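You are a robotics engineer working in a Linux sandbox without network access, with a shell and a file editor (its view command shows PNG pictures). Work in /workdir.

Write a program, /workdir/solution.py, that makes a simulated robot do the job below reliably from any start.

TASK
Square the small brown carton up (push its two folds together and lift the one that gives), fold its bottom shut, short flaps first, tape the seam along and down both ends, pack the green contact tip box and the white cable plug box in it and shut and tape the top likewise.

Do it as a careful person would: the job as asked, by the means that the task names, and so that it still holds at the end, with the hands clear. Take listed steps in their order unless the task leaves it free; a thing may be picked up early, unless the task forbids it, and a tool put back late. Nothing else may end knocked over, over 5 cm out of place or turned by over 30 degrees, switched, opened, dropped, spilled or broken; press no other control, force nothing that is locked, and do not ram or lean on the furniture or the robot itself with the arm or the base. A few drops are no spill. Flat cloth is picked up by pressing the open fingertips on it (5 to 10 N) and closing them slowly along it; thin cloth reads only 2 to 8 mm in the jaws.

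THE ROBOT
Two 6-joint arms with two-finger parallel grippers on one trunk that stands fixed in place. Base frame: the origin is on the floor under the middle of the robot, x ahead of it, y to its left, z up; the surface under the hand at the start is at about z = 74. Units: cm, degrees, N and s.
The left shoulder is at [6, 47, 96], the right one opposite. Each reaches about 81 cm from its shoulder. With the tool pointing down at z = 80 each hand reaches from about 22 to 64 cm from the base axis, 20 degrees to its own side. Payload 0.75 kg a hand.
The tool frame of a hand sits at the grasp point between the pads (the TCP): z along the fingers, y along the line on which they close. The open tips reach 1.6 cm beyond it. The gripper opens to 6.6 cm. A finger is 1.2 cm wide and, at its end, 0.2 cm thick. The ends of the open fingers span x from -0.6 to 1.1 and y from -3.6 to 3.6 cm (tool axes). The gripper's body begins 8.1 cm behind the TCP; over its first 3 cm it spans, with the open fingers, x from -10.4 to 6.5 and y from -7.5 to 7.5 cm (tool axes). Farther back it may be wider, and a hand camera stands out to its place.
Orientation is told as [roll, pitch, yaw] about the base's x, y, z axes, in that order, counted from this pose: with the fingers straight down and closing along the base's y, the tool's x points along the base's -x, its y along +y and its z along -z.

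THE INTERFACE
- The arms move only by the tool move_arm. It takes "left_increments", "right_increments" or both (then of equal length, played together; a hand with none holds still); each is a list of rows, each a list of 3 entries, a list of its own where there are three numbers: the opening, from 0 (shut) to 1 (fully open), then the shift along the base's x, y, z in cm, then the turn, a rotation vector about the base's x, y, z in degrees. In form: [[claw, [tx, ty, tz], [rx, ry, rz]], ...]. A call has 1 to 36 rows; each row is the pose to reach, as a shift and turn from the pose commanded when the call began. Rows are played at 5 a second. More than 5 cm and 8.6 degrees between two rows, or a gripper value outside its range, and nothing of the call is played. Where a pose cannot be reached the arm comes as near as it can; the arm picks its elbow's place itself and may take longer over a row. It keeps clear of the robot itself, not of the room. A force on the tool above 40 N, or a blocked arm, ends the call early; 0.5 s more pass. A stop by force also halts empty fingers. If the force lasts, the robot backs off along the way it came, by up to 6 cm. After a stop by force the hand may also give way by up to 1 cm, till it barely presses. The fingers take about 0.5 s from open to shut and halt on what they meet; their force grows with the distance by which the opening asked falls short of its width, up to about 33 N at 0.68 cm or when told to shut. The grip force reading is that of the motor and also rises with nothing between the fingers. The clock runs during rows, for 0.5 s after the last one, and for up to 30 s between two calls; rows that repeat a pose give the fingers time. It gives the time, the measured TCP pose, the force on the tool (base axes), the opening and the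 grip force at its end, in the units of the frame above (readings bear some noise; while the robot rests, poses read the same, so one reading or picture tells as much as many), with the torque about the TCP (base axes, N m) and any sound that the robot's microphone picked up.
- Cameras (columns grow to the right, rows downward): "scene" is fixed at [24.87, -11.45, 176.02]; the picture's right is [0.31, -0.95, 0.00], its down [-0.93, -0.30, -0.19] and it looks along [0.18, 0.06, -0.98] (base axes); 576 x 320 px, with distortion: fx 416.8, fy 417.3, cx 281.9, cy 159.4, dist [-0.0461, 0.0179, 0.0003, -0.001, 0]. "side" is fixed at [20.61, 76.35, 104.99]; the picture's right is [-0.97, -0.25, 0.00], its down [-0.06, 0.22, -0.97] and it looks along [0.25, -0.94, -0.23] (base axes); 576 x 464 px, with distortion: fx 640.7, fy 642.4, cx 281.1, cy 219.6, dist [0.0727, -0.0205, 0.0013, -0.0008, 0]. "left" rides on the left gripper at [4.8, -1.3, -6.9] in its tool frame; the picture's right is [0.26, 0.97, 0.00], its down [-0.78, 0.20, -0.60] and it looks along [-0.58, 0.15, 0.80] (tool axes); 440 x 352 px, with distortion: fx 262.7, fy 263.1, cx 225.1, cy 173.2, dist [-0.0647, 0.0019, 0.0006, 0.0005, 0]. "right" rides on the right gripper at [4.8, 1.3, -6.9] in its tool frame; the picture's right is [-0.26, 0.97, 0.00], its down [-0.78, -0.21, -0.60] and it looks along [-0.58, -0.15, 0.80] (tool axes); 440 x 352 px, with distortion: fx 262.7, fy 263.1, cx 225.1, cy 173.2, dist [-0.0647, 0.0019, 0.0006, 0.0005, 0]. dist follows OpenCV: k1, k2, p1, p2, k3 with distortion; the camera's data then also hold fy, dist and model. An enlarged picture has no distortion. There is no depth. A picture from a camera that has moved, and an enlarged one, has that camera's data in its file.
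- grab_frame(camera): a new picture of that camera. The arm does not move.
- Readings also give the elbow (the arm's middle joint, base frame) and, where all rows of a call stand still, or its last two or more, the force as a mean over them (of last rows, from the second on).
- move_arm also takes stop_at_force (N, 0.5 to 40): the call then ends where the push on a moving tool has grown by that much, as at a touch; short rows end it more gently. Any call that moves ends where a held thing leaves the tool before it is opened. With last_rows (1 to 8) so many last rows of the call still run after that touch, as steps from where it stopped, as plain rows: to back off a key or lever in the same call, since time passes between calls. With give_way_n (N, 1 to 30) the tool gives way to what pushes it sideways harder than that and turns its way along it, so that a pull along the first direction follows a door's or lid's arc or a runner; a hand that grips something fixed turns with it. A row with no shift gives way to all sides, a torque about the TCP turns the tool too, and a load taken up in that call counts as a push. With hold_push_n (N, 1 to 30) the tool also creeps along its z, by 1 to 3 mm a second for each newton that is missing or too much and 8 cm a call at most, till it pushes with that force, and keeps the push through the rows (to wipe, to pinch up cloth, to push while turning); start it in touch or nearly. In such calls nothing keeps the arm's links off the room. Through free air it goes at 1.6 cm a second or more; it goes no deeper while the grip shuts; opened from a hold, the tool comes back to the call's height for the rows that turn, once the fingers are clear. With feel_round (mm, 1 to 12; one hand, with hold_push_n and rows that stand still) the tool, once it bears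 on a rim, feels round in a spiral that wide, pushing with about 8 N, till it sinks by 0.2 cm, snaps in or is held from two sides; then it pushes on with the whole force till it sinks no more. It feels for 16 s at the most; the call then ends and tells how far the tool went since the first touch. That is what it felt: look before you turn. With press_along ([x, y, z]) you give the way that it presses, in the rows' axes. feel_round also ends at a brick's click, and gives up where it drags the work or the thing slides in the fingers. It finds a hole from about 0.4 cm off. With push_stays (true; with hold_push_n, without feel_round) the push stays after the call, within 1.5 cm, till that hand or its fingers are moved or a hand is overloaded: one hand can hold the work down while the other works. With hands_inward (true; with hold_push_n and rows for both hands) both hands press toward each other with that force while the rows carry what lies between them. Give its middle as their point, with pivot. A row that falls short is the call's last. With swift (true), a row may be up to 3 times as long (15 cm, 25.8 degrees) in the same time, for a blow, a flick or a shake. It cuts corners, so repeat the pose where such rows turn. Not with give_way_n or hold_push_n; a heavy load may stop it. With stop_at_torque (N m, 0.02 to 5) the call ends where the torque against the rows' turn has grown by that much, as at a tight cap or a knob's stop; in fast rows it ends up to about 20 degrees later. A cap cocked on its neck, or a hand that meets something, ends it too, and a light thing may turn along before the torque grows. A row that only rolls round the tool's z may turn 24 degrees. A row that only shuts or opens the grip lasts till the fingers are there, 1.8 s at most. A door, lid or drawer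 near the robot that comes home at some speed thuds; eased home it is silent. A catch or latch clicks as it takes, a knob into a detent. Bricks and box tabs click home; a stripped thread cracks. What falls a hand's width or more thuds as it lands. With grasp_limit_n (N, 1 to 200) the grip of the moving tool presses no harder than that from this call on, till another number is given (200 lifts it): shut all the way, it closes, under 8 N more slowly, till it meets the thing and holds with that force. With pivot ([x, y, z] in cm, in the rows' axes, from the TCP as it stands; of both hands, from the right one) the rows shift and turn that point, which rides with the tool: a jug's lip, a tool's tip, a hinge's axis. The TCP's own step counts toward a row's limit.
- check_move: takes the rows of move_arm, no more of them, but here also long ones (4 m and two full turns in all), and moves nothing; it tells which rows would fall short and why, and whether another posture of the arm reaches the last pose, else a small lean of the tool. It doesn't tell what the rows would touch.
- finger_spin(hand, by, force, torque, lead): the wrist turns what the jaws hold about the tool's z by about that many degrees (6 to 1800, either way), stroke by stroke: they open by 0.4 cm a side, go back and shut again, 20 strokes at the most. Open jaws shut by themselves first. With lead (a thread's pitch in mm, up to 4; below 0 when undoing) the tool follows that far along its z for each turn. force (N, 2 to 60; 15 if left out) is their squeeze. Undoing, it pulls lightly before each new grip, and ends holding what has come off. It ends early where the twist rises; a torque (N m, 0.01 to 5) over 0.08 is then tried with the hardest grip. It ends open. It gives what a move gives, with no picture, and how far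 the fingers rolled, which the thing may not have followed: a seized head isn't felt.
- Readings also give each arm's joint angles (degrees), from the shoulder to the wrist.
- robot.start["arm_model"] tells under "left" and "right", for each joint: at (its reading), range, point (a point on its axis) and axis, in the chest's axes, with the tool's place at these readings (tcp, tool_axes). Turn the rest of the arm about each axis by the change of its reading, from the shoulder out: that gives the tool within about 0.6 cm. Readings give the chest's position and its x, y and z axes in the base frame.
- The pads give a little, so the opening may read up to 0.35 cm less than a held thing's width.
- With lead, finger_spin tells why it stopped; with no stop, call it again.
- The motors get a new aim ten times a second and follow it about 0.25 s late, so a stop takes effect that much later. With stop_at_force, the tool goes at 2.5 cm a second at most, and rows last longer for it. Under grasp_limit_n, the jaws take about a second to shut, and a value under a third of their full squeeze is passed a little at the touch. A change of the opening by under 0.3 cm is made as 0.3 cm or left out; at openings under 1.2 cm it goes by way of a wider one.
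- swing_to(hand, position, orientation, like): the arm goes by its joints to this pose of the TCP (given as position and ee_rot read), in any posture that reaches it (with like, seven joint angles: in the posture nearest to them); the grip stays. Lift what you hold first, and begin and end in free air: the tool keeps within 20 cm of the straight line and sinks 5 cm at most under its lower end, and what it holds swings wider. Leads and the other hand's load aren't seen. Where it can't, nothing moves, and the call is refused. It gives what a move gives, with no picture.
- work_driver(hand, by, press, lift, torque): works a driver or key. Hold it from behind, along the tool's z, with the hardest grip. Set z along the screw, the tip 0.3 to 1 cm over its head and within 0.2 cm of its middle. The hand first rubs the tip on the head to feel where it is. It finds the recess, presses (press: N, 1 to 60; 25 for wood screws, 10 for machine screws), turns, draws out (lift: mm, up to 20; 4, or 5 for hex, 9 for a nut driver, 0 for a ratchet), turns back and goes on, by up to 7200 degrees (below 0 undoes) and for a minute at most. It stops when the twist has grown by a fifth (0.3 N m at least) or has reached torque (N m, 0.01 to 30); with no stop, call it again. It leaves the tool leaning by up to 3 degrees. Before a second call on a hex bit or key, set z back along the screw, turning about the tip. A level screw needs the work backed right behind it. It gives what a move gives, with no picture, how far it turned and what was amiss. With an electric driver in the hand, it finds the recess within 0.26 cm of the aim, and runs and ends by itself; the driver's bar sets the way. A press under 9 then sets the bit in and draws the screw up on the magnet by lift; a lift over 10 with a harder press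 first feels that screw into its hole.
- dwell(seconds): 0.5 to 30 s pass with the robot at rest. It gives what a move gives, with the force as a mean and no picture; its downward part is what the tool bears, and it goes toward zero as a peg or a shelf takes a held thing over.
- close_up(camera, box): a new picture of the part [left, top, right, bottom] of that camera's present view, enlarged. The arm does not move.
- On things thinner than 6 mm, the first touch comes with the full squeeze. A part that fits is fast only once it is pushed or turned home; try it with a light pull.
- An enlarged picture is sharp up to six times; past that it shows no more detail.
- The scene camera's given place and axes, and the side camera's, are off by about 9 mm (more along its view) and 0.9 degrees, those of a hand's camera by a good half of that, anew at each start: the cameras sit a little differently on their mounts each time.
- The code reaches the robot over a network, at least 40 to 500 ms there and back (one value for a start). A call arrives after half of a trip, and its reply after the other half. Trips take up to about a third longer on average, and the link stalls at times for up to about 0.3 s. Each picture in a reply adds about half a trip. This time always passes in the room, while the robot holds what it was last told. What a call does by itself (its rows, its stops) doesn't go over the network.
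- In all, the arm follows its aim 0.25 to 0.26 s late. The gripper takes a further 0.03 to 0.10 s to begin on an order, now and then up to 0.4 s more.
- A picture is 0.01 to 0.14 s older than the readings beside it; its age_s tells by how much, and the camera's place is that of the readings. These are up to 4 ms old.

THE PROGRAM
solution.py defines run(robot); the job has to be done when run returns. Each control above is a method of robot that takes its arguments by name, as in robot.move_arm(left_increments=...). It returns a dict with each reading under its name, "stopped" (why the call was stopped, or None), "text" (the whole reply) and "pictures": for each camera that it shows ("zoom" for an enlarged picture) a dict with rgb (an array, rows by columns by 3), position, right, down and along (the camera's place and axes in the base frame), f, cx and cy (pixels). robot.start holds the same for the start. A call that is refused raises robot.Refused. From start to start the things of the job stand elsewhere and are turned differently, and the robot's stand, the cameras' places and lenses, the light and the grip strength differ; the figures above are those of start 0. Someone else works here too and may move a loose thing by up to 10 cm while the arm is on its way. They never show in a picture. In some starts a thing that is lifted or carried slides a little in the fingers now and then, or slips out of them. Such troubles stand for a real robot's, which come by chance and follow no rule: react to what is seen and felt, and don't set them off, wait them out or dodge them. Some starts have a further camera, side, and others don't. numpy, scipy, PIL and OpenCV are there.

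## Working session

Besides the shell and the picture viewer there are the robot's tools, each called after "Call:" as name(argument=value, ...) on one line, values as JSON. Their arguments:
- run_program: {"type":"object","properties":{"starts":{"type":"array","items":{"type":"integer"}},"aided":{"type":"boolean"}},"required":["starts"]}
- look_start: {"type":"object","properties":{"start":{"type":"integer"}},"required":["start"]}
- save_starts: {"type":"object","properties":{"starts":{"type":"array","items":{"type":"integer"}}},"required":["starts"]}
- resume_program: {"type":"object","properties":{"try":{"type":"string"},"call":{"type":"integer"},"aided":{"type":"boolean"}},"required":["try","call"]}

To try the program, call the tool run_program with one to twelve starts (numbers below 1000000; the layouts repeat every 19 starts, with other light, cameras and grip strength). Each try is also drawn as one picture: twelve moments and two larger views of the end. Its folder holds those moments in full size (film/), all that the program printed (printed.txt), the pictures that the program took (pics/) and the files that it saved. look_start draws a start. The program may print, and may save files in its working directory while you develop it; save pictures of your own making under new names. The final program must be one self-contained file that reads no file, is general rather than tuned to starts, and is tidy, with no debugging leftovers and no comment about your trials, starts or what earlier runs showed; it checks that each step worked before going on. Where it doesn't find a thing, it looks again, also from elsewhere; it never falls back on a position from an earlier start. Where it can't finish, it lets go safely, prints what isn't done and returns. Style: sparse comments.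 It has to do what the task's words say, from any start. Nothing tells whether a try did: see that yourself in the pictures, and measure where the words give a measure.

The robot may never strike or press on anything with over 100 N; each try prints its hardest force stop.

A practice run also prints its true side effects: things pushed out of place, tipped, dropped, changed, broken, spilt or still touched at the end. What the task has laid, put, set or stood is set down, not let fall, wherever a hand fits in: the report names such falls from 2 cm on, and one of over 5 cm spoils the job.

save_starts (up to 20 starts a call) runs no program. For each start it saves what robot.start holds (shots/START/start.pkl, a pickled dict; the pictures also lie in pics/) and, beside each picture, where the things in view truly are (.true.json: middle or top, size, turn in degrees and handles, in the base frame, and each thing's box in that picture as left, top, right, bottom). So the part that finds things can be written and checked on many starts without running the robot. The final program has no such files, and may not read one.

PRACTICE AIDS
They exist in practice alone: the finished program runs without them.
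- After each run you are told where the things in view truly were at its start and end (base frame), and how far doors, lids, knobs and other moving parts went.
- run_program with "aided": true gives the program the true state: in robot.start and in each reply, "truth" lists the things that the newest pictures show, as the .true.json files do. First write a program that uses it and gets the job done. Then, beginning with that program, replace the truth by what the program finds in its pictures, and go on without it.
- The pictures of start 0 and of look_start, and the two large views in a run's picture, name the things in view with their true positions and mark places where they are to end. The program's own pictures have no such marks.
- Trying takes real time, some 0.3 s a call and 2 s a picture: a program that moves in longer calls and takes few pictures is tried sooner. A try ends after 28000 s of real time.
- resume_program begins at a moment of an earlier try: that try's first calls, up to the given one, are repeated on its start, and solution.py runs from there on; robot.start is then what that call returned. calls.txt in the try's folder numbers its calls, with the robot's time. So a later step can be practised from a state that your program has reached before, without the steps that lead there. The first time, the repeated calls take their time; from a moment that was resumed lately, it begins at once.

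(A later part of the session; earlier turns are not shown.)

```bash
cd /workdir && cat src/f_tape.py src/g_pack.py src/h_run.py
```

```text
    # ------------------------------------------------------------ taping

    def gun_grips(self, place, up, opening=None):
        """Paths down to the handle. The gun turns to suit fingers that are a little askew, which the wrist may need."""
        for askew in (0, 4, -4, 8, -8):
            grip = Pose(on_table(place) + rot(Z, place[2]) @ self.gun_hold.p, rot(Z, place[2] + askew) @ GUN_HOLD.R)
            yield [shifted(grip, vec(-0.2, 0, 1) * up, opening), grip]

    def take_gun(self):
        hand, self.gun_hold = self.right, held(9, 0, 0)
        grip = self.approach(GUN, lambda: {hand: hand.choose(self.gun_grips(self.places[GUN], 9, 5.3), 4)})[hand][1]
        if self.gun_home is None:
            self.gun_home = self.places[GUN]
        self.arms.move({hand: shifted(grip, 4.5 * Z)})
        self.arms.settle(hand)
        self.arms.move({hand: [grip] * 2}, 1.0)
        probe("gun", True)
        if not 1.9 < self.arms.grip(hand, 0) < 2.35:
            self.arms.grip(hand, 5.3)
            self.arms.move({hand: shifted(grip, 7 * Z)})
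            raise Trouble("cannot take hold of the tape gun")
        hand.take(GUN, 2.5, vec(4, 1, 0) @ GUN_HOLD.R, (block((-18.4, 11.6), (-7.3, 5.3), (-1, 5.3)) - GUN_HOLD.p) @ GUN_HOLD.R)

    def put_gun_back(self):
        hand = self.right
        above, grip = hand.choose(self.gun_grips(self.gun_home, 4), 4)
        if hand.at.p[1] > -55 and hand.at.p[2] > 85:
            self.arms.travel({hand: self.hanging()}, self.on_rim(0, 0, 4)[2])
        self.arms.travel({hand: [above, grip]}, 78)
        self.arms.settle(hand)
        self.arms.press({hand: shifted(grip, -0.2 * Z)}, speed=0.8)
        hand.free()
        self.arms.grip(hand, 5.3)
        self.arms.move({hand: shifted(grip, 7 * Z)})
        self.places[GUN] = self.gun_home

    def return_gun(self):
        """Get the gun to lie where it was first found."""
        for _ in range(TRIES):
            with carrying_on():
                if self.right.holds is GUN:
                    self.put_gun_back()
                self.find(GUN)
                if self.gun_home is None or (np.abs(self.places[GUN] - self.gun_home) < vec(2, 2, 14)).all():
                    return
                self.take_gun()
        raise Trouble("the tape gun is not back in its place")

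    def roller_at(self, step, off=0.0):
        """The gun is pulled from right to left, head down, its handle leading."""
        along, up, lean = step[:3]
        back = heading(self.places[self.carton][2])
        across = np.cross(back, Z)
        tilt, lean = lean * self.gun_slant / 65
        gun = rot(back, tilt) @ rot(across, lean) @ np.column_stack([-Z, back, across])
        roller = self.on_rim(along, 0, up) - (off * unit(self.roller_push(step)) if any(step[3:]) else 0)
        return Pose(roller + gun @ (self.gun_hold.p - ROLLER), gun @ self.gun_hold.R)

    def roller_push(self, step):
        return step[3] * heading(self.places[self.carton][2]) + step[4] * Z

    def hanging(self):
        """Here the gun can turn between lying and hanging, low over the table and clear of the carton."""
        return Pose(vec(self.work_place[0] + 7, -60, 100), self.roller_at(TAPE_WAY[0]).R)

    def slant_gun(self):
        """At the last wall, tilt the gun sideways or lean it less only as far as the arm needs."""
        for self.gun_slant in vec((0, 65), (4, 65), (0, 60), (8, 63), (4, 56), (8, 56), (12, 56)):
            path = [self.hanging(), *map(self.roller_at, TAPE_WAY)]
            if self.right.plan(path)[0] > 5:
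                break
        log("  tilt", self.gun_slant, self.right.plan(path)[0])
        return path

    def see_hold(self):
        """Find from overhead how the gun has drooped and slid in the fingers."""
        def gun(x):
            return [tool.p + (corners - held(*x).p) @ held(*x).R @ tool.R.T for corners in HANGING_GUN.solids]

        tool, usual = self.right.at, vec(9, 0, 0)
        view = self.eyes.place(self.eyes.shoot_round(gun(usual), 6))
        x, unsure, fitting = fit_outlines(lambda x: ([view], [gun(x)]), usual, vec(6, 1, 2), [HANGING_GUN], 3)
        log("  hold", x, unsure, fitting)
        pickle.dump(({'zoom': {k: v for k, v in view.__dict__.items() if k != 'colours'}}, tuple(tool), self.arms.robot.truth, self.places[self.carton]), open(f'gun_{self.arms.robot.n}.pkl', 'wb'))  # dev
        if fitting > 0.55 and unsure[0] < 1.2 and unsure[2] < 0.8 and abs(x[2]) < 2.5:
            self.gun_hold = held(*x)
            return True
        return False

    def bring_gun(self):
        self.arms.travel({self.right: self.slant_gun()}, 79)
        for step in ((21, -2, -20), (20, -2, -8), (21, 2, -28), (19, -3, 5)):
            pose = shifted(self.roller_at(step), 4 * heading(self.places[self.carton][2] - 90))
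            if self.right.plan([self.right.goal, pose])[0] > 3:
                self.arms.move({self.right: [pose] * 2})
                if self.see_hold():
                    self.slant_gun()
                    self.arms.move({self.right: self.roller_at(TAPE_WAY[0])})
                    self.arms.settle(self.right)
                    return
        raise Trouble("the tape gun does not sit well in the hand")

    def anchor(self):
        """Hold the carton down beside the seam, out of the gun's way."""
        hand = self.left
        path = hand.choose([by_corner(self.on_rim(-9, 6.5, up), self.toward(azimuth, lean), 0) for up in (4, 0.3)]
                           for lean in (55, 45) for azimuth in (-50, -42, -58))
        if hand.busy:
            self.arms.move({hand: [shifted(hand.goal, 2 * Z), backed(shifted(hand.goal, 2 * Z), 4)]}, 1.5)
        self.arms.travel({hand: path}, self.on_rim(0, 0, 3)[2])
        self.arms.bear_down(hand, path[1], 20)
        hand.busy = True
        probe("anchor" + F(), True)
        self.look(self.carton)

    def roll(self, steps):
        """Roll tape onto one face, following the card and pressing harder where no tape is heard to come."""
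        hand, roller, force = self.right, (ROLLER - self.gun_hold.p) @ self.gun_hold.R, self.roller_push(steps[0])
        inward = -Z if force[2] < -2 else heading(bearing(force))
        depth, lead = 0, np.zeros(3)
        for step in steps:
            pose, rips = self.roller_at(step), self.arms.rips
            for deeper in (0, 0.2, 0.4, 0.6):
                self.arms.move({hand: [shifted(pose, (depth + deeper) * inward + lead)] * 2}, 1.0, 4, {hand: (force, roller)})
                gshow((step[:2], round(depth + deeper, 1), lead.round(1)))
                miss = hand.at.p - pose.p + (hand.at.R - pose.R) @ roller
                depth = np.clip(miss @ inward, -0.8, 1.4)
                lead = np.clip(lead - 0.6 * (miss - (miss @ inward) * inward), -1, 1)
                if self.arms.rips > rips:
                    break

    def lay_tape(self):
        """Pass along the seam. The left hand makes way once the tape holds the flaps."""
        self.look(self.carton)
        if not self.left.busy:
            self.anchor()
        self.bring_gun()
        passed, rips = [], self.arms.rips
        try:
            for (left_half, *push), steps in groupby(TAPE_WAY, lambda step: (step[0] < 4, *step[3:])):
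                steps = list(steps)
                if left_half and self.folded < TAPED:
                    if self.arms.rips < rips + 4:
                        raise Trouble("no tape is heard to come off the roll")
                    self.folded = TAPED
                    self.anchor()
                passed += steps
                if any(push):
                    self.roll(steps)
                else:
                    self.arms.move({self.right: [*map(self.roller_at, steps)]}, 1.0, 4)
                    gshow(steps[-1][:2])
        except Trouble:
            here = min(range(len(passed)), key=lambda i: np.linalg.norm(self.roller_at(passed[i]).p - self.right.at.p))
            self.arms.move({self.right: [self.roller_at(step, 3) for step in passed[here::-1]]}, 1.5)
            raise

    def leave_carton(self):
        if self.left.busy:
            self.arms.press({self.left: shifted(self.left.goal, 4 * Z)})
            self.left.free()
        self.floor = self.on_rim(0, 0, 4)[2]
        self.rest(self.left)

    def tape_shows(self, view, spots):
        """For each spot of the seam, whether it is of a deeper colour than the card to either side."""
        shows = []
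        for along, up in spots:
            row = vec(*[self.on_rim(along, across, up) for across in (-1.2, -0.8, 0.8, 1.2, -5.5, -4.5, 4.5, 5.5)])
            seam, card = sample(view.colours.warmth + 2 * view.colours.redness, view.project(row[None])).reshape(2, 4)
            shows.append(card.min() > 0.15 and np.median(seam) > np.median(card) + 0.1)
            self.contrasts.append((np.median(seam) - np.median(card)) * (card.min() > 0.15))  # dev
        log("  tape", vec(*self.contrasts)); self.contrasts = []  # dev
        return np.array(shows)

    def is_taped(self, tail):
        """Look at each end with a hand's camera, and at the top with all three, as the tape may glare in one."""
        self.contrasts = []  # dev
        self.look(self.carton)
        top = [(along, 0) for along in range(-10, 11, 2)]
        taped = self.tape_shows(self.eyes.place(self.eyes.shoot_round(self.carton.at(self.places[self.carton]))), top)
        for hand in (self.left, self.right):
            middle = self.on_rim(12.35 * hand.side, 0, -3)
            inward = self.places[self.carton][2] + 90 + 90 * hand.side
            aside = np.sign(wrap(bearing(middle - hand.shoulder) - inward))
            view = self.view_of(hand, middle, (25, 15, 35), 26, [inward + aside * angle for angle in (0, 20, 40)])
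            self.rest(hand)
            if not self.tape_shows(view, [(12.35 * hand.side, up) for up in (-0.9, -2.85, -4.6)[:tail]]).all():
                return False
            taped |= self.tape_shows(view, top)
        return taped.all()

    def tape(self):
        if self.folded < TAPED and not self.left.busy:
            self.shut_flaps()
        for passes in range(TRIES):
            self.return_gun()
            if self.folded == TAPED:
                self.leave_carton()
                if self.is_taped(3 if passes < 3 else 2):
                    self.gun_home = None
                    return
            else:
                self.check_level(self.left)
            with carrying_on():
                self.take_gun()
                self.lay_tape()
                self.leave_carton()
        raise Trouble("the seam is not taped all along")

    # ------------------------------------------------------------ packing

    def at_end_wall(self, hand, place, height, roll=None, back=0.0):
        """Fingertips on the hand's own end wall: spread and square to it they hold, shut and aslant they are a pivot."""
        inward = -hand.side * heading(place[2])
        if roll is None:
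            R = rot(inward, -45 * (hand is self.right)) @ aim(bearing(inward), 55)
        else:
            R = rot(inward, roll) @ aim(bearing(inward), 90 - 8 * cos(roll))
        contact = on_table(place, height) - (12.35 + back + 0.6 * abs(R[:, 0] @ inward)) * inward
        return Pose(contact - TIP * R[:, 2], R, 0 if roll is None else 6)

    def clamp(self, driver, way):
        """Take the carton between the hands along way(), a list of places, heights and rolls of the driving hand."""
        hands = (self.left, self.right)

        def poses(step, back=0.0, up=0.0):
            place, height, roll = step
            return {hand: self.at_end_wall(hand, place, height + up, roll if hand is driver else None, back) for hand in hands}

        def paths():
            steps = [poses(way()[0], 4, 3), *map(poses, way()), poses(way()[-1], 3, 3)]
            return {hand: [step[hand] for step in steps] for hand in hands}

        self.approach(self.carton, paths)
        self.arms.move(poses(way()[0], 1.8))
        self.arms.settle(*hands)
        self.places[self.carton][:2] -= 0.7 * driver.side * heading(self.places[self.carton][2])[:2]
        steps = way()
        self.arms.move({driver: poses(steps[0])[driver]}, 0.8)
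        for part in [steps[:1] * 2] + [steps[i:i + 4] for i in range(1, len(steps), 4)]:
            push = {hand: (-13 * hand.side * heading(part[-1][0][2]), TIP * Z) for hand in hands}
            self.arms.move({hand: [poses(step)[hand] for step in part] for hand in hands}, 1.2, 5, push)
            cshow(f"clamp {part[-1][2]:.0f}")
        self.arms.move({hand: [poses(steps[-1], *away)[hand] for away in ((0.5, 0), (3, 0), (3, 3))] for hand in hands}, 1.0)
        self.places[self.carton][:3] = steps[-1][0]

    def turn_upright(self):
        def slide():
            start = self.places[UPTURNED][:3]
            return [(start + (self.pack_place - start) * done, 13.5, 0) for done in np.linspace(0, 1, 9)]

        def roll():
            start = self.places[UPTURNED][:3]
            return [(start + (self.pack_place - start) * done,
                     np.interp(done, (0, 0.1, 0.2, 0.7, 0.95, 1), (11.15, 14, 16, 16, 10, 7.3)), 180 - sense * 180 * done)
                    for done in np.linspace(0, 1, 21)]

        if not self.stands_open(UPRIGHT):
            self.look(UPTURNED)
            if not self.is_at(self.pack_place):
                self.clamp(self.left, slide)
            sense = np.sign(self.right.q[4])
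            self.places[UPRIGHT] = vec(*self.pack_place, *UNFOLDED)
            self.clamp(self.right, roll)
        if not self.stands_open(UPRIGHT):
            raise Trouble("the carton does not stand open side up")
        self.floor, self.folded = 96, BRACED

    def pack_box(self, box, tilt):
        """The gripper only just fits the opening, so it is tilted to set a box down at one side."""
        hand = self.left

        def path():
            R = rot(heading(self.places[UPRIGHT][2]), tilt) @ self.toward(0, self.box_lean)
            down = Pose(self.on_rim(0.5, 9.2 * sin(tilt), 0), R)
            down = shifted(down, (TABLE + 2 * BOARD - hand.lowest(down)) * Z)
            aside = np.sign(tilt) * heading(self.places[UPRIGHT][2] + 90)
            return {hand: [Pose(self.on_rim(-2.5, 0, 10.5 + box.size[2]), self.toward(0, self.box_lean + 5))] + [
                shifted(down, up * Z + off * aside) for up, off in ((11, 0.5), (6, 0.5), (4, -0.3), (1.5, -0.3), (0, 0))]}

        self.pick_box(box, (20, 12, 26))
        *entry, down = self.approach(UPRIGHT, path)[hand]
        try:
            self.arms.move({hand: entry[1]})
            self.arms.settle(hand)
            probe("entry" + F(), True)
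            self.arms.move({hand: entry[2:4]}, 1.2)
            probe("entry" + F(), True)
            self.arms.press({hand: down}, {hand: (-3 * Z, TIP * Z)}, 0.8)
            probe("down" + F(), True, 'left')
            if hand.at.p[2] > down.p[2] + 1.5:
                raise Trouble(f"the {box.name} does not go down into the carton")
            hand.free()
            self.arms.grip(hand, OPEN)
        finally:
            self.arms.move({hand: [pose for pose in entry[:0:-1] if pose.p[2] > hand.at.p[2]] + entry[:1]}, 1.5)
        probe("out" + F(), True, 'left')
        log(things(self.arms.robot.truth).get(box.name))
        self.rest(hand)

    def is_packed(self, box):
        self.look(UPRIGHT)
        colours, opening, pixel = self.into_opening(UPRIGHT)
        shows = colours.green if box is GREEN_BOX else (np.abs(colours.warmth) < 0.1) & (colours.light > 60) & ~colours.green
        log("  inside", box.name, blobs(shows & opening, 5)[0].sum() * pixel if blobs(shows & opening, 5) else 0)
        return any(part.sum() * pixel > 12 for part in blobs(shows & opening, 5))

    def pack(self):
        for box, tilt in ((GREEN_BOX, 22), (WHITE_BOX, -18)):
            if not self.is_packed(box):
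                self.pack_box(box, tilt)
        if not all(map(self.is_packed, BOXES)):
            raise Trouble("a box is not to be seen in the carton")


def run(robot):
    job = Job(robot)
    stages = [("finding the things", job.survey), ("making room", job.clear_boxes),
              ("squaring the carton up", job.square_up), ("standing it bottom up", job.stand_up),
              ("folding the bottom shut", job.shut_flaps), ("taping the bottom", job.tape),
              ("turning the carton upright", job.turn_upright), ("packing the two boxes", job.pack),
              ("folding the top shut", job.shut_flaps), ("taping the top", job.tape)]
    for number, (_, step) in enumerate(stages):
        try:
            job.attempt(step)
        except Exception as trouble:
            job.let_go()
            print(f"Stopped: {trouble}. Not done: {', '.join(words for words, _ in stages[number:])}.")
            return
    print("The carton is packed, shut and taped.")
```

```bash
cd /workdir && cat src/c_eye.py
```

```text
# ---------------------------------------------------------------- seeing

PER_CM = 3
MAP = np.dstack(np.meshgrid(np.arange(10, 85, 1 / PER_CM), np.arange(-95, 55, 1 / PER_CM), 0, indexing="ij"))


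def block(x, y, z):
    return vec(*[(i, j, k) for i in x for j in y for k in z])


def drum(radius, z):
    return vec(*[radius * heading(angle) + k * Z for angle in range(0, 360, 15) for k in z])


def footprint(solids, border=0.0, origin=MAP[0, 0], shape=MAP.shape[:2]):
    """Mask on the map of convex solids seen from above."""
    mask = np.zeros(shape, np.uint8)
    for corners in solids:
        pixels = (corners - origin)[:, 1::-1] * PER_CM * 16
        cv2.fillConvexPoly(mask, cv2.convexHull(pixels.astype(np.int32)), 1, shift=4)
    return cv2.distanceTransform(1 - mask, cv2.DIST_L2, 3) <= border * PER_CM


def stencil(solids, border=0.0):
    """Footprint about the origin, to be slid over the map."""
    reach = int(np.linalg.norm(np.vstack(solids)[:, :2], axis=1).max() + border + 1)
    return footprint(solids, border, vec(-reach, -reach, 0), (2 * reach * PER_CM + 1,) * 2)


def share(mask, shape):
    """For each place on the map, how much of the stencil the mask covers."""
    return cv2.filter2D(mask.astype(np.float32), -1, (shape / shape.sum()).astype(np.float32), borderType=cv2.BORDER_CONSTANT)


class View:
    """A picture and the place of the camera that took it."""

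    def __init__(self, picture):
        self.rgb = picture["rgb"]
        self.axes = np.column_stack([picture[k] for k in ("right", "down", "along")])
        self.position = vec(*picture["position"])
        self.focal = vec(picture["f"], picture.get("fy") or picture["f"])
        self.middle = vec(picture["cx"], picture["cy"])
        self.bend = np.zeros(5) if picture.get("dist") is None else vec(*picture["dist"])
        self.size = self.rgb.shape[1::-1]

    @cached_property
    def colours(self):
        return Colours(self.rgb)

    def moved(self, R, position):
        view = copy(self)
        view.axes, view.position = R @ self.axes, position
        return view

    def slopes_of(self, points):
        local = (points - self.position) @ self.axes
        return local[..., :2] / np.maximum(local[..., 2:], 1)

    def slopes_at(self, pixels):
        flat = (pixels - self.middle) / self.focal
        return cv2.undistortPoints(flat.reshape(-1, 1, 2), np.eye(3), self.bend).reshape(flat.shape)

    def project(self, points):
        flat = self.slopes_of(points)
        r2 = np.minimum((flat ** 2).sum(axis=-1, keepdims=True), 2)
        return self.middle + self.focal * flat * (1 + self.bend[0] * r2 + self.bend[1] * r2 ** 2)

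    def scale(self, point):
        return self.focal[0] / max((point - self.position) @ self.axes[:, 2], 1)

    def from_above(self, height):
        """Colours of the picture, laid out on the map at this height."""
        return Colours(sample(self.rgb, self.project(MAP + height * Z)))

    def fill(self, solids):
        """Mask of convex solids, each given by its corners."""
        mask = np.zeros(self.size[::-1], np.uint8)
        for corners in solids:
            cv2.fillConvexPoly(mask, cv2.convexHull((self.project(corners) * 16).astype(np.int32)), 1, shift=4)
        return mask > 0

    def agreement(self, thing, place):
        """Grows with how much of a thing's colour its outline takes in, and falls with the bare table in it."""
        inside = self.fill(thing.at(place))
        return int(getattr(self.colours, thing.colour)[inside].sum()) - 3 * int(self.colours.blue[inside].sum())

    def match(self, solids, rays):
        """For each ray, the two corners (numbered through all solids) of the outline's nearest side that faces its way."""
        gaps, ends, first = [], [], 0
        for corners in solids:
            seen = self.slopes_of(corners)
            hull = cv2.convexHull(seen.astype(np.float32), returnPoints=False)[:, 0]
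            sides = np.column_stack([hull, np.roll(hull, -1)])
            normals = (seen[sides[:, 1]] - seen[hull])[:, ::-1] * vec(1, -1)
            normals /= np.linalg.norm(normals, axis=1, keepdims=True)
            outside = rays[:, :2] @ normals.T - (seen[hull] * normals).sum(axis=1)
            facing = outside - (rays[:, 2:] @ normals.T < 0.1)
            gaps.append(np.where(outside.max(axis=1) < 0.002, facing.max(axis=1), outside.max(axis=1)))
            ends.append(first + sides[facing.argmax(axis=1)])
            first += len(corners)
        return np.array(ends)[np.argmin(gaps, axis=0), np.arange(len(rays))]

    def misses(self, solids, rays, ends):
        """How far the rays pass outside their sides of the outline, in units of what can be expected."""
        corners = np.vstack(solids)
        a, b = self.slopes_of(corners)[ends.T]
        normals = (b - a)[:, ::-1] * vec(1, -1)
        depth = np.linalg.norm(corners[ends].mean(axis=1) - self.position, axis=1)
        return ((rays[:, :2] - a) * normals).sum(axis=1) / np.linalg.norm(normals, axis=1) / np.hypot(0.6 / self.focal[0], 0.08 / depth)

    def rim(self, thing, solids, slack):
        """Rays to where a thing, near these solids, borders on its backdrop, each with its outward way."""
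        scale = self.scale(solids[0].mean(axis=0))
        core, middle = self.fill(solids), self.project(np.vstack(solids).mean(axis=0))
        near = cv2.distanceTransform((~core).astype(np.uint8), cv2.DIST_L2, 3) < slack * scale
        parts = [part for part in blobs(closed(getattr(self.colours, thing.colour) & near, 5))
                 if (part & core).sum() > 0.1 * part.sum() > 0.6 * scale ** 2]
        steps = np.linspace(-4, 4, 17)
        found = [np.zeros((0, 4))]
        for part in parts:
            line = max(cv2.findContours(part.astype(np.uint8), cv2.RETR_EXTERNAL, cv2.CHAIN_APPROX_NONE)[0], key=len)
            line = line[:, 0].astype(float)
            out = (np.roll(line, -4, axis=0) - np.roll(line, 4, axis=0))[:, ::-1] * vec(-1, 1)
            out /= np.linalg.norm(out, axis=1, keepdims=True) + 1e-9
            across = line[:, None] + steps[:, None] * out[:, None]
            hues = sample(self.colours.hue, across)
            contrast = np.median(self.colours.hue[part], axis=0) - hues[:, -1]
            share = np.einsum("nsc,nc->ns", hues - hues[:, -1:], contrast) / ((contrast ** 2).sum(axis=1)[:, None] + 1e-9)
            crossing = np.clip(2 * np.maximum.accumulate(share[:, ::-1], axis=1) - 0.5, 0, 1).sum(axis=1) / 2
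            clear = sample(getattr(self.colours, thing.backdrop).astype(np.float32), across[:, -1:])[:, 0] > 0.9
            outer = ((line - middle) * out).sum(axis=1) > 0
            rays = np.hstack([self.slopes_at(line + (crossing - 4.25)[:, None] * out), out])
            found.append(rays[clear & outer & (crossing > 1) & (crossing < 7.5)])
        found = np.vstack(found)
        return found[::max(4, int(1.5 * scale))] if len(found) > 15 else found[:0]


def sample(image, pixels):
    return cv2.remap(image, pixels.astype(np.float32), None, cv2.INTER_LINEAR)


class Colours:
    """Masks of the colours, with the light balanced on the blue table top."""

    def __init__(self, rgb):
        smooth = cv2.GaussianBlur(rgb.astype(np.float32), (0, 0), 0.8)
        r, g, b = cv2.split(smooth)
        table = smooth[(b > 1.35 * r + 8) & (b > 1.1 * g) & (b < 1.6 * g)]
        if len(table) > 1000:
            smooth *= np.float32([89, 120, 156]) / np.median(table, axis=0)
            r, g, b = cv2.split(smooth)
        self.warmth = warmth = (r - b) / (r + b + 20)
        self.redness = redness = (r - g) / (r + g + 20)
        self.hue = smooth / (r + g + b + 10)[..., None]
        self.light = np.maximum(np.maximum(r, g), b)
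        self.green = (g - np.maximum(r, b)) / (g + 20) > 0.08
        self.blue = (warmth < -0.13) & (b > g) & (b > 55)
        self.red = (redness > 0.18) & (g - b < 0.22 * (r - g))
        self.fiery = self.red | ((warmth > 0.37) & (redness > 0.1))
        self.warm = (warmth > 0.15) & (redness > 0.06)
        self.plain = self.blue | ((warmth < 0.09) & (self.light > 100))
        self.brown = (warmth > 0.13) & (warmth < 0.4) & (redness > 0.03) & (r > 55) & ~self.red
        self.white = (np.abs(warmth) < 0.1) & (self.light > 150) & ~self.green


def blobs(mask, clean=3):
    """Masks of the connected parts, largest first."""
    mask = cv2.morphologyEx(mask.astype(np.uint8), cv2.MORPH_OPEN, np.ones((clean, clean), np.uint8))
    _, labels, stats, _ = cv2.connectedComponentsWithStats(mask)
    return [labels == 1 + i for i in np.argsort(-stats[1:, cv2.CC_STAT_AREA])[:20]]


def closed(mask, size):
    disc = cv2.getStructuringElement(cv2.MORPH_ELLIPSE, (size, size))
    return cv2.morphologyEx(mask.astype(np.uint8), cv2.MORPH_CLOSE, disc) > 0


def on_table(place, height=0.0):
    return vec(place[0], place[1], TABLE + height)


class Thing:
    """Something made of convex solids. Its place is x, y and yaw, then any angles that its shape has."""
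    backdrop, least_fit, tolerance = "blue", 0.7, 0.2

    def __init__(self, name, colour, *solids):
        self.name, self.colour, self.solids = name, colour, solids
        self.size = np.ptp(np.vstack(solids), axis=0)

    def shape(self):
        return self.solids

    def expect(self, guess):
        """Where to begin a fit, and how far off that may be."""
        return guess, vec(3, 3, 12, 12)[:len(guess)]

    def at(self, place):
        return [corners @ rot(Z, place[2]).T + on_table(place) for corners in self.shape(*place[3:])]


class Box(Thing):
    def __init__(self, name, colour, length, width, height):
        super().__init__(name, colour, block((-length / 2, length / 2), (-width / 2, width / 2), (0, height)))

    def roll_over(self):
        self.__init__(self.name, self.colour, *self.size[[0, 2, 1]])


def turned(corners, axis, angle, about):
    return (corners - about) @ rot(axis, angle).T + about


class Sleeve(Thing):
    """The carton lying on a long wall, from flat to square; its place is the middle of that wall."""

    def shape(self, angle=2):
        bottom, right, left, top, near_fold, far_fold = self.solids
        shift = 17 * vec(cos(angle) - cos(2), 0, sin(angle) - sin(2))
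        return (bottom, turned(right, -Y, angle - 2, vec(12.15, 0, BOARD)), turned(left, -Y, angle - 2, vec(-11.95, 0, BOARD)),
                top + shift, near_fold, far_fold + shift)


class Carton(Thing):
    """The standing carton; x runs along it to the robot's right, y across it away from the robot."""
    backdrop, least_fit, tolerance = "plain", 0.6, 0.35

    def expect(self, guess):
        return vec(*guess[:3], 2, *guess[4:]), vec(3, 3, 12, 4, *np.where(guess[4:] % 90, 12, 2.5))

    def shape(self, skew, far, near, left, right):
        top = self.size[2] * Z
        long_flap, short_flap = block((-11.85, 11.85), (8.5, 8.85), (0, 8.5)), block((12, 12.35), (-8.3, 8.3), (0, 8.3))
        flaps = [turned(long_flap, X, far, 8.5 * Y), turned(long_flap, X, near, 8.5 * Y) * vec(1, -1, 1),
                 turned(short_flap, -Y, right, 12 * X), turned(short_flap, -Y, left, 12 * X) * vec(-1, 1, 1)]
        shear = np.eye(3) + sin(skew) * np.outer(Y, X)
        return [self.solids[0] @ shear] + [(flap + top) @ shear for flap in flaps]


def panel(x, half, z):
    return vec(*[(i, j, h + k) for i, h in zip(x, z) for j in (-half, half) for k in (0, BOARD)])


FLAT = Sleeve("flat carton", "brown",
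              panel((-11.65, 12), 13.65, (0, 0)), panel((12.3, 28.7), 13.37, (0, 0.6)),
              panel((-11.7, 4.7), 13.37, (0.3, 0.95)), panel((5, 28.92), 13.73, (0.95, 1)),
              block((-12.07, 0), (-5, 5), (0, 0.67)), block((17, 29.32), (-5, 5), (0.6, 1.35)))
UPTURNED = Carton("carton", "brown", block((-12.35, 12.35), (-8.85, 8.85), (0, 18.65)))
UPRIGHT = Carton("carton", "brown", block((-12.35, 12.35), (-8.85, 8.85), (0, 10.25)))
GREEN_BOX = Box("green contact tip box", "green", 9.92, 4.96, 3.48)
WHITE_BOX = Box("white cable plug box", "white", 12.54, 5.58, 4.5)
GUN = Thing("tape gun", "fiery", drum(5.3, (0.5, 5.3)), block((-18.4, -5.6), (-3.9, -1.7), (1.2, 4.6)))
ROLLER = vec(10.35, -6.1, 3)
HANGING_GUN = Thing("tape gun", "warm", *GUN.solids, np.vstack([drum(1.2, (-2.4, 2.3)) + ROLLER, block((3,), (-3,), (0.6, 5.3))]))


def fit_outlines(scene, start, spread, things, slack):
    """Settings for which the outlines of the solids lie on the rims seen.

    scene(settings) gives a list of views and, for each thing, a list of solids.
    Returns the settings, how unsure each is, and the share of the rims that fit.
    """
    def misses(x):
        views, models = scene(x)
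        return np.concatenate([(x - start) / spread] + [views[i].misses(models[k], rays, ends[i, k]) for (i, k), rays in rims.items()])

    def weighed(x):
        found = misses(x)
        found[len(x):] *= np.sqrt(1 / (1 + (found[len(x):] / width) ** 2))
        return found

    x, rims = start, {}
    for width in (12, 6, 3, 2, 2):
        views, models = scene(x)
        if width in (12, 3):
            rims = {(i, k): view.rim(thing, model, slack if width == 12 else 1.5)
                    for i, view in enumerate(views) for k, (thing, model) in enumerate(zip(things, models))}
            rims = {key: rays for key, rays in rims.items() if len(rays)}
        ends = {(i, k): views[i].match(models[k], rays) for (i, k), rays in rims.items()}
        fit = least_squares(weighed, x, max_nfev=8)
        x = fit.x
    fitting = np.abs(misses(x)[len(x):]) < 3
    return x, np.sqrt(np.diag(np.linalg.inv(fit.jac.T @ fit.jac))), fitting.sum() / (len(fitting) + 1)


def spot(view, thing, yaws, shoulder, near, within):
    """Rough place of a thing, where a patch of its colour and shape lies on the table."""
    angles = () if near is None else near[3:]
    height = np.vstack(thing.shape(*angles))[:, 2].max()
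    colours = view.from_above(TABLE + max(0.6 * height, height - 2))
    inside = getattr(colours, thing.colour)
    if isinstance(thing, Carton):
        inside = footprint([MAP[part] for part in blobs(closed(inside, 9), 1)])
    best, top = None, 0.55
    for yaw in yaws if not isinstance(thing, Carton) else near[2] + vec(*yaws):
        solids = thing.at((0, 0, yaw, *angles))
        around = stencil(solids, 2.5)
        core = np.pad(stencil(solids), (len(around) - len(stencil(solids))) // 2)
        score = share(inside, core) + share(0.4 * colours.blue - 0.6 * inside, around & ~core)
        score[np.linalg.norm(MAP[..., :2] - shoulder[:2], axis=2) > 85] = 0
        if near is not None:
            score[np.linalg.norm(MAP[..., :2] - near[:2], axis=2) > within] = 0
        if score.max() > top:
            best, top = vec(*MAP.reshape(-1, 3)[score.argmax()][:2], yaw, *angles), score.max()
    return best


class Eyes:
    """The cameras, placed where they truly are."""

    def __init__(self, arms):
        self.arms = arms
        self.corrections = {name: np.zeros(6) for name in ("left", "right", "scene")}
        self.calibrated = False
        self.overhead = "scene", View(arms.robot.start["pictures"]["scene"]), None

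    def shoot(self, camera, box=None):
        """A view as the robot reports it, with the joints of the arm that carries the camera."""
        if box is None:
            picture = self.arms.robot.grab_frame(camera=camera)["pictures"][camera]
        else:
            picture = self.arms.robot.close_up(camera=camera, box=box)["pictures"]["zoom"]
        view, hand = View(picture), getattr(self.arms, camera, None)
        if hand is None:
            return camera, view, None
        tool = hand.reading
        return camera, view.moved(tool.R.T, (view.position - tool.p) @ tool.R), hand.motors

    def place(self, shot):
        camera, view, motors = shot
        correction = self.corrections[camera]
        view = view.moved(from_rotvec(correction[:3]), view.position + correction[3:])
        if motors is None:
            return view
        hand = getattr(self.arms, camera)
        tool = hand.pose_of(motors + hand.offsets)
        return view.moved(tool.R, tool.p + tool.R @ view.position)

    def view(self, camera):
        return self.place(self.shoot(camera))

    def shoot_round(self, solids, border=5.0):
        """An enlarged overhead picture of these solids."""
        whole, corners = self.place(self.overhead), np.vstack(solids)
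        pixels = whole.project(corners)
        border *= whole.scale(corners.mean(axis=0))
        low = np.clip(pixels.min(axis=0) - border, 0, vec(*whole.size) - 30)
        high = np.clip(pixels.max(axis=0) + border, low + 30, whole.size)
        return self.shoot("scene", [int(v) for v in (*low, *high)])

    def locate(self, thing, guess, views):
        """Exact place of a thing that lies near the guess, or None."""
        start, spread = thing.expect(guess)
        place, unsure, fitting = fit_outlines(lambda x: (views, [thing.at(x)]), start, spread, [thing], 3)
        good = fitting > thing.least_fit / (1 if self.calibrated else 2) and unsure[:2].max() < thing.tolerance and unsure[2] < 1.5
        return vec(*place[:4], *guess[4:]) if good and (np.abs(place - start) < 4 * spread)[:4].all() else None

    def calibrate(self, shots, places):
        """Find the joint offsets and camera mounts that explain all outlines of the things at once."""
        def scene(x):
            self.arms.left.offsets, self.arms.right.offsets = x[:6], x[6:12]
            self.corrections = dict(zip(self.corrections, x[12:30].reshape(3, 6)))
            return [self.place(shot) for shot in shots], [thing.at(p) for thing, p in zip(places, x[30:].reshape(-1, 3))]

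        spread = np.concatenate([[0.3, 0.25, 0.25, 1, 0.75, 1] * 2, [0.15, 0.15, 0.15, 0.12, 0.12, 0.2] * 2,
                                 [0.25, 0.25, 0.25, 0.25, 0.25, 0.45], [10] * 3 * len(places)])
        x, unsure, fitting = fit_outlines(scene, np.concatenate([np.zeros(30), *places.values()]), spread, list(places), 5)
        scene(x)
        places.update(zip(places, x[30:].reshape(-1, 3)))
        self.calibrated = fitting > 0.93 and unsure[[0, 1, 2, 3, 4, 6, 7, 8, 9, 10]].max() < 0.2
        return self.calibrated
```

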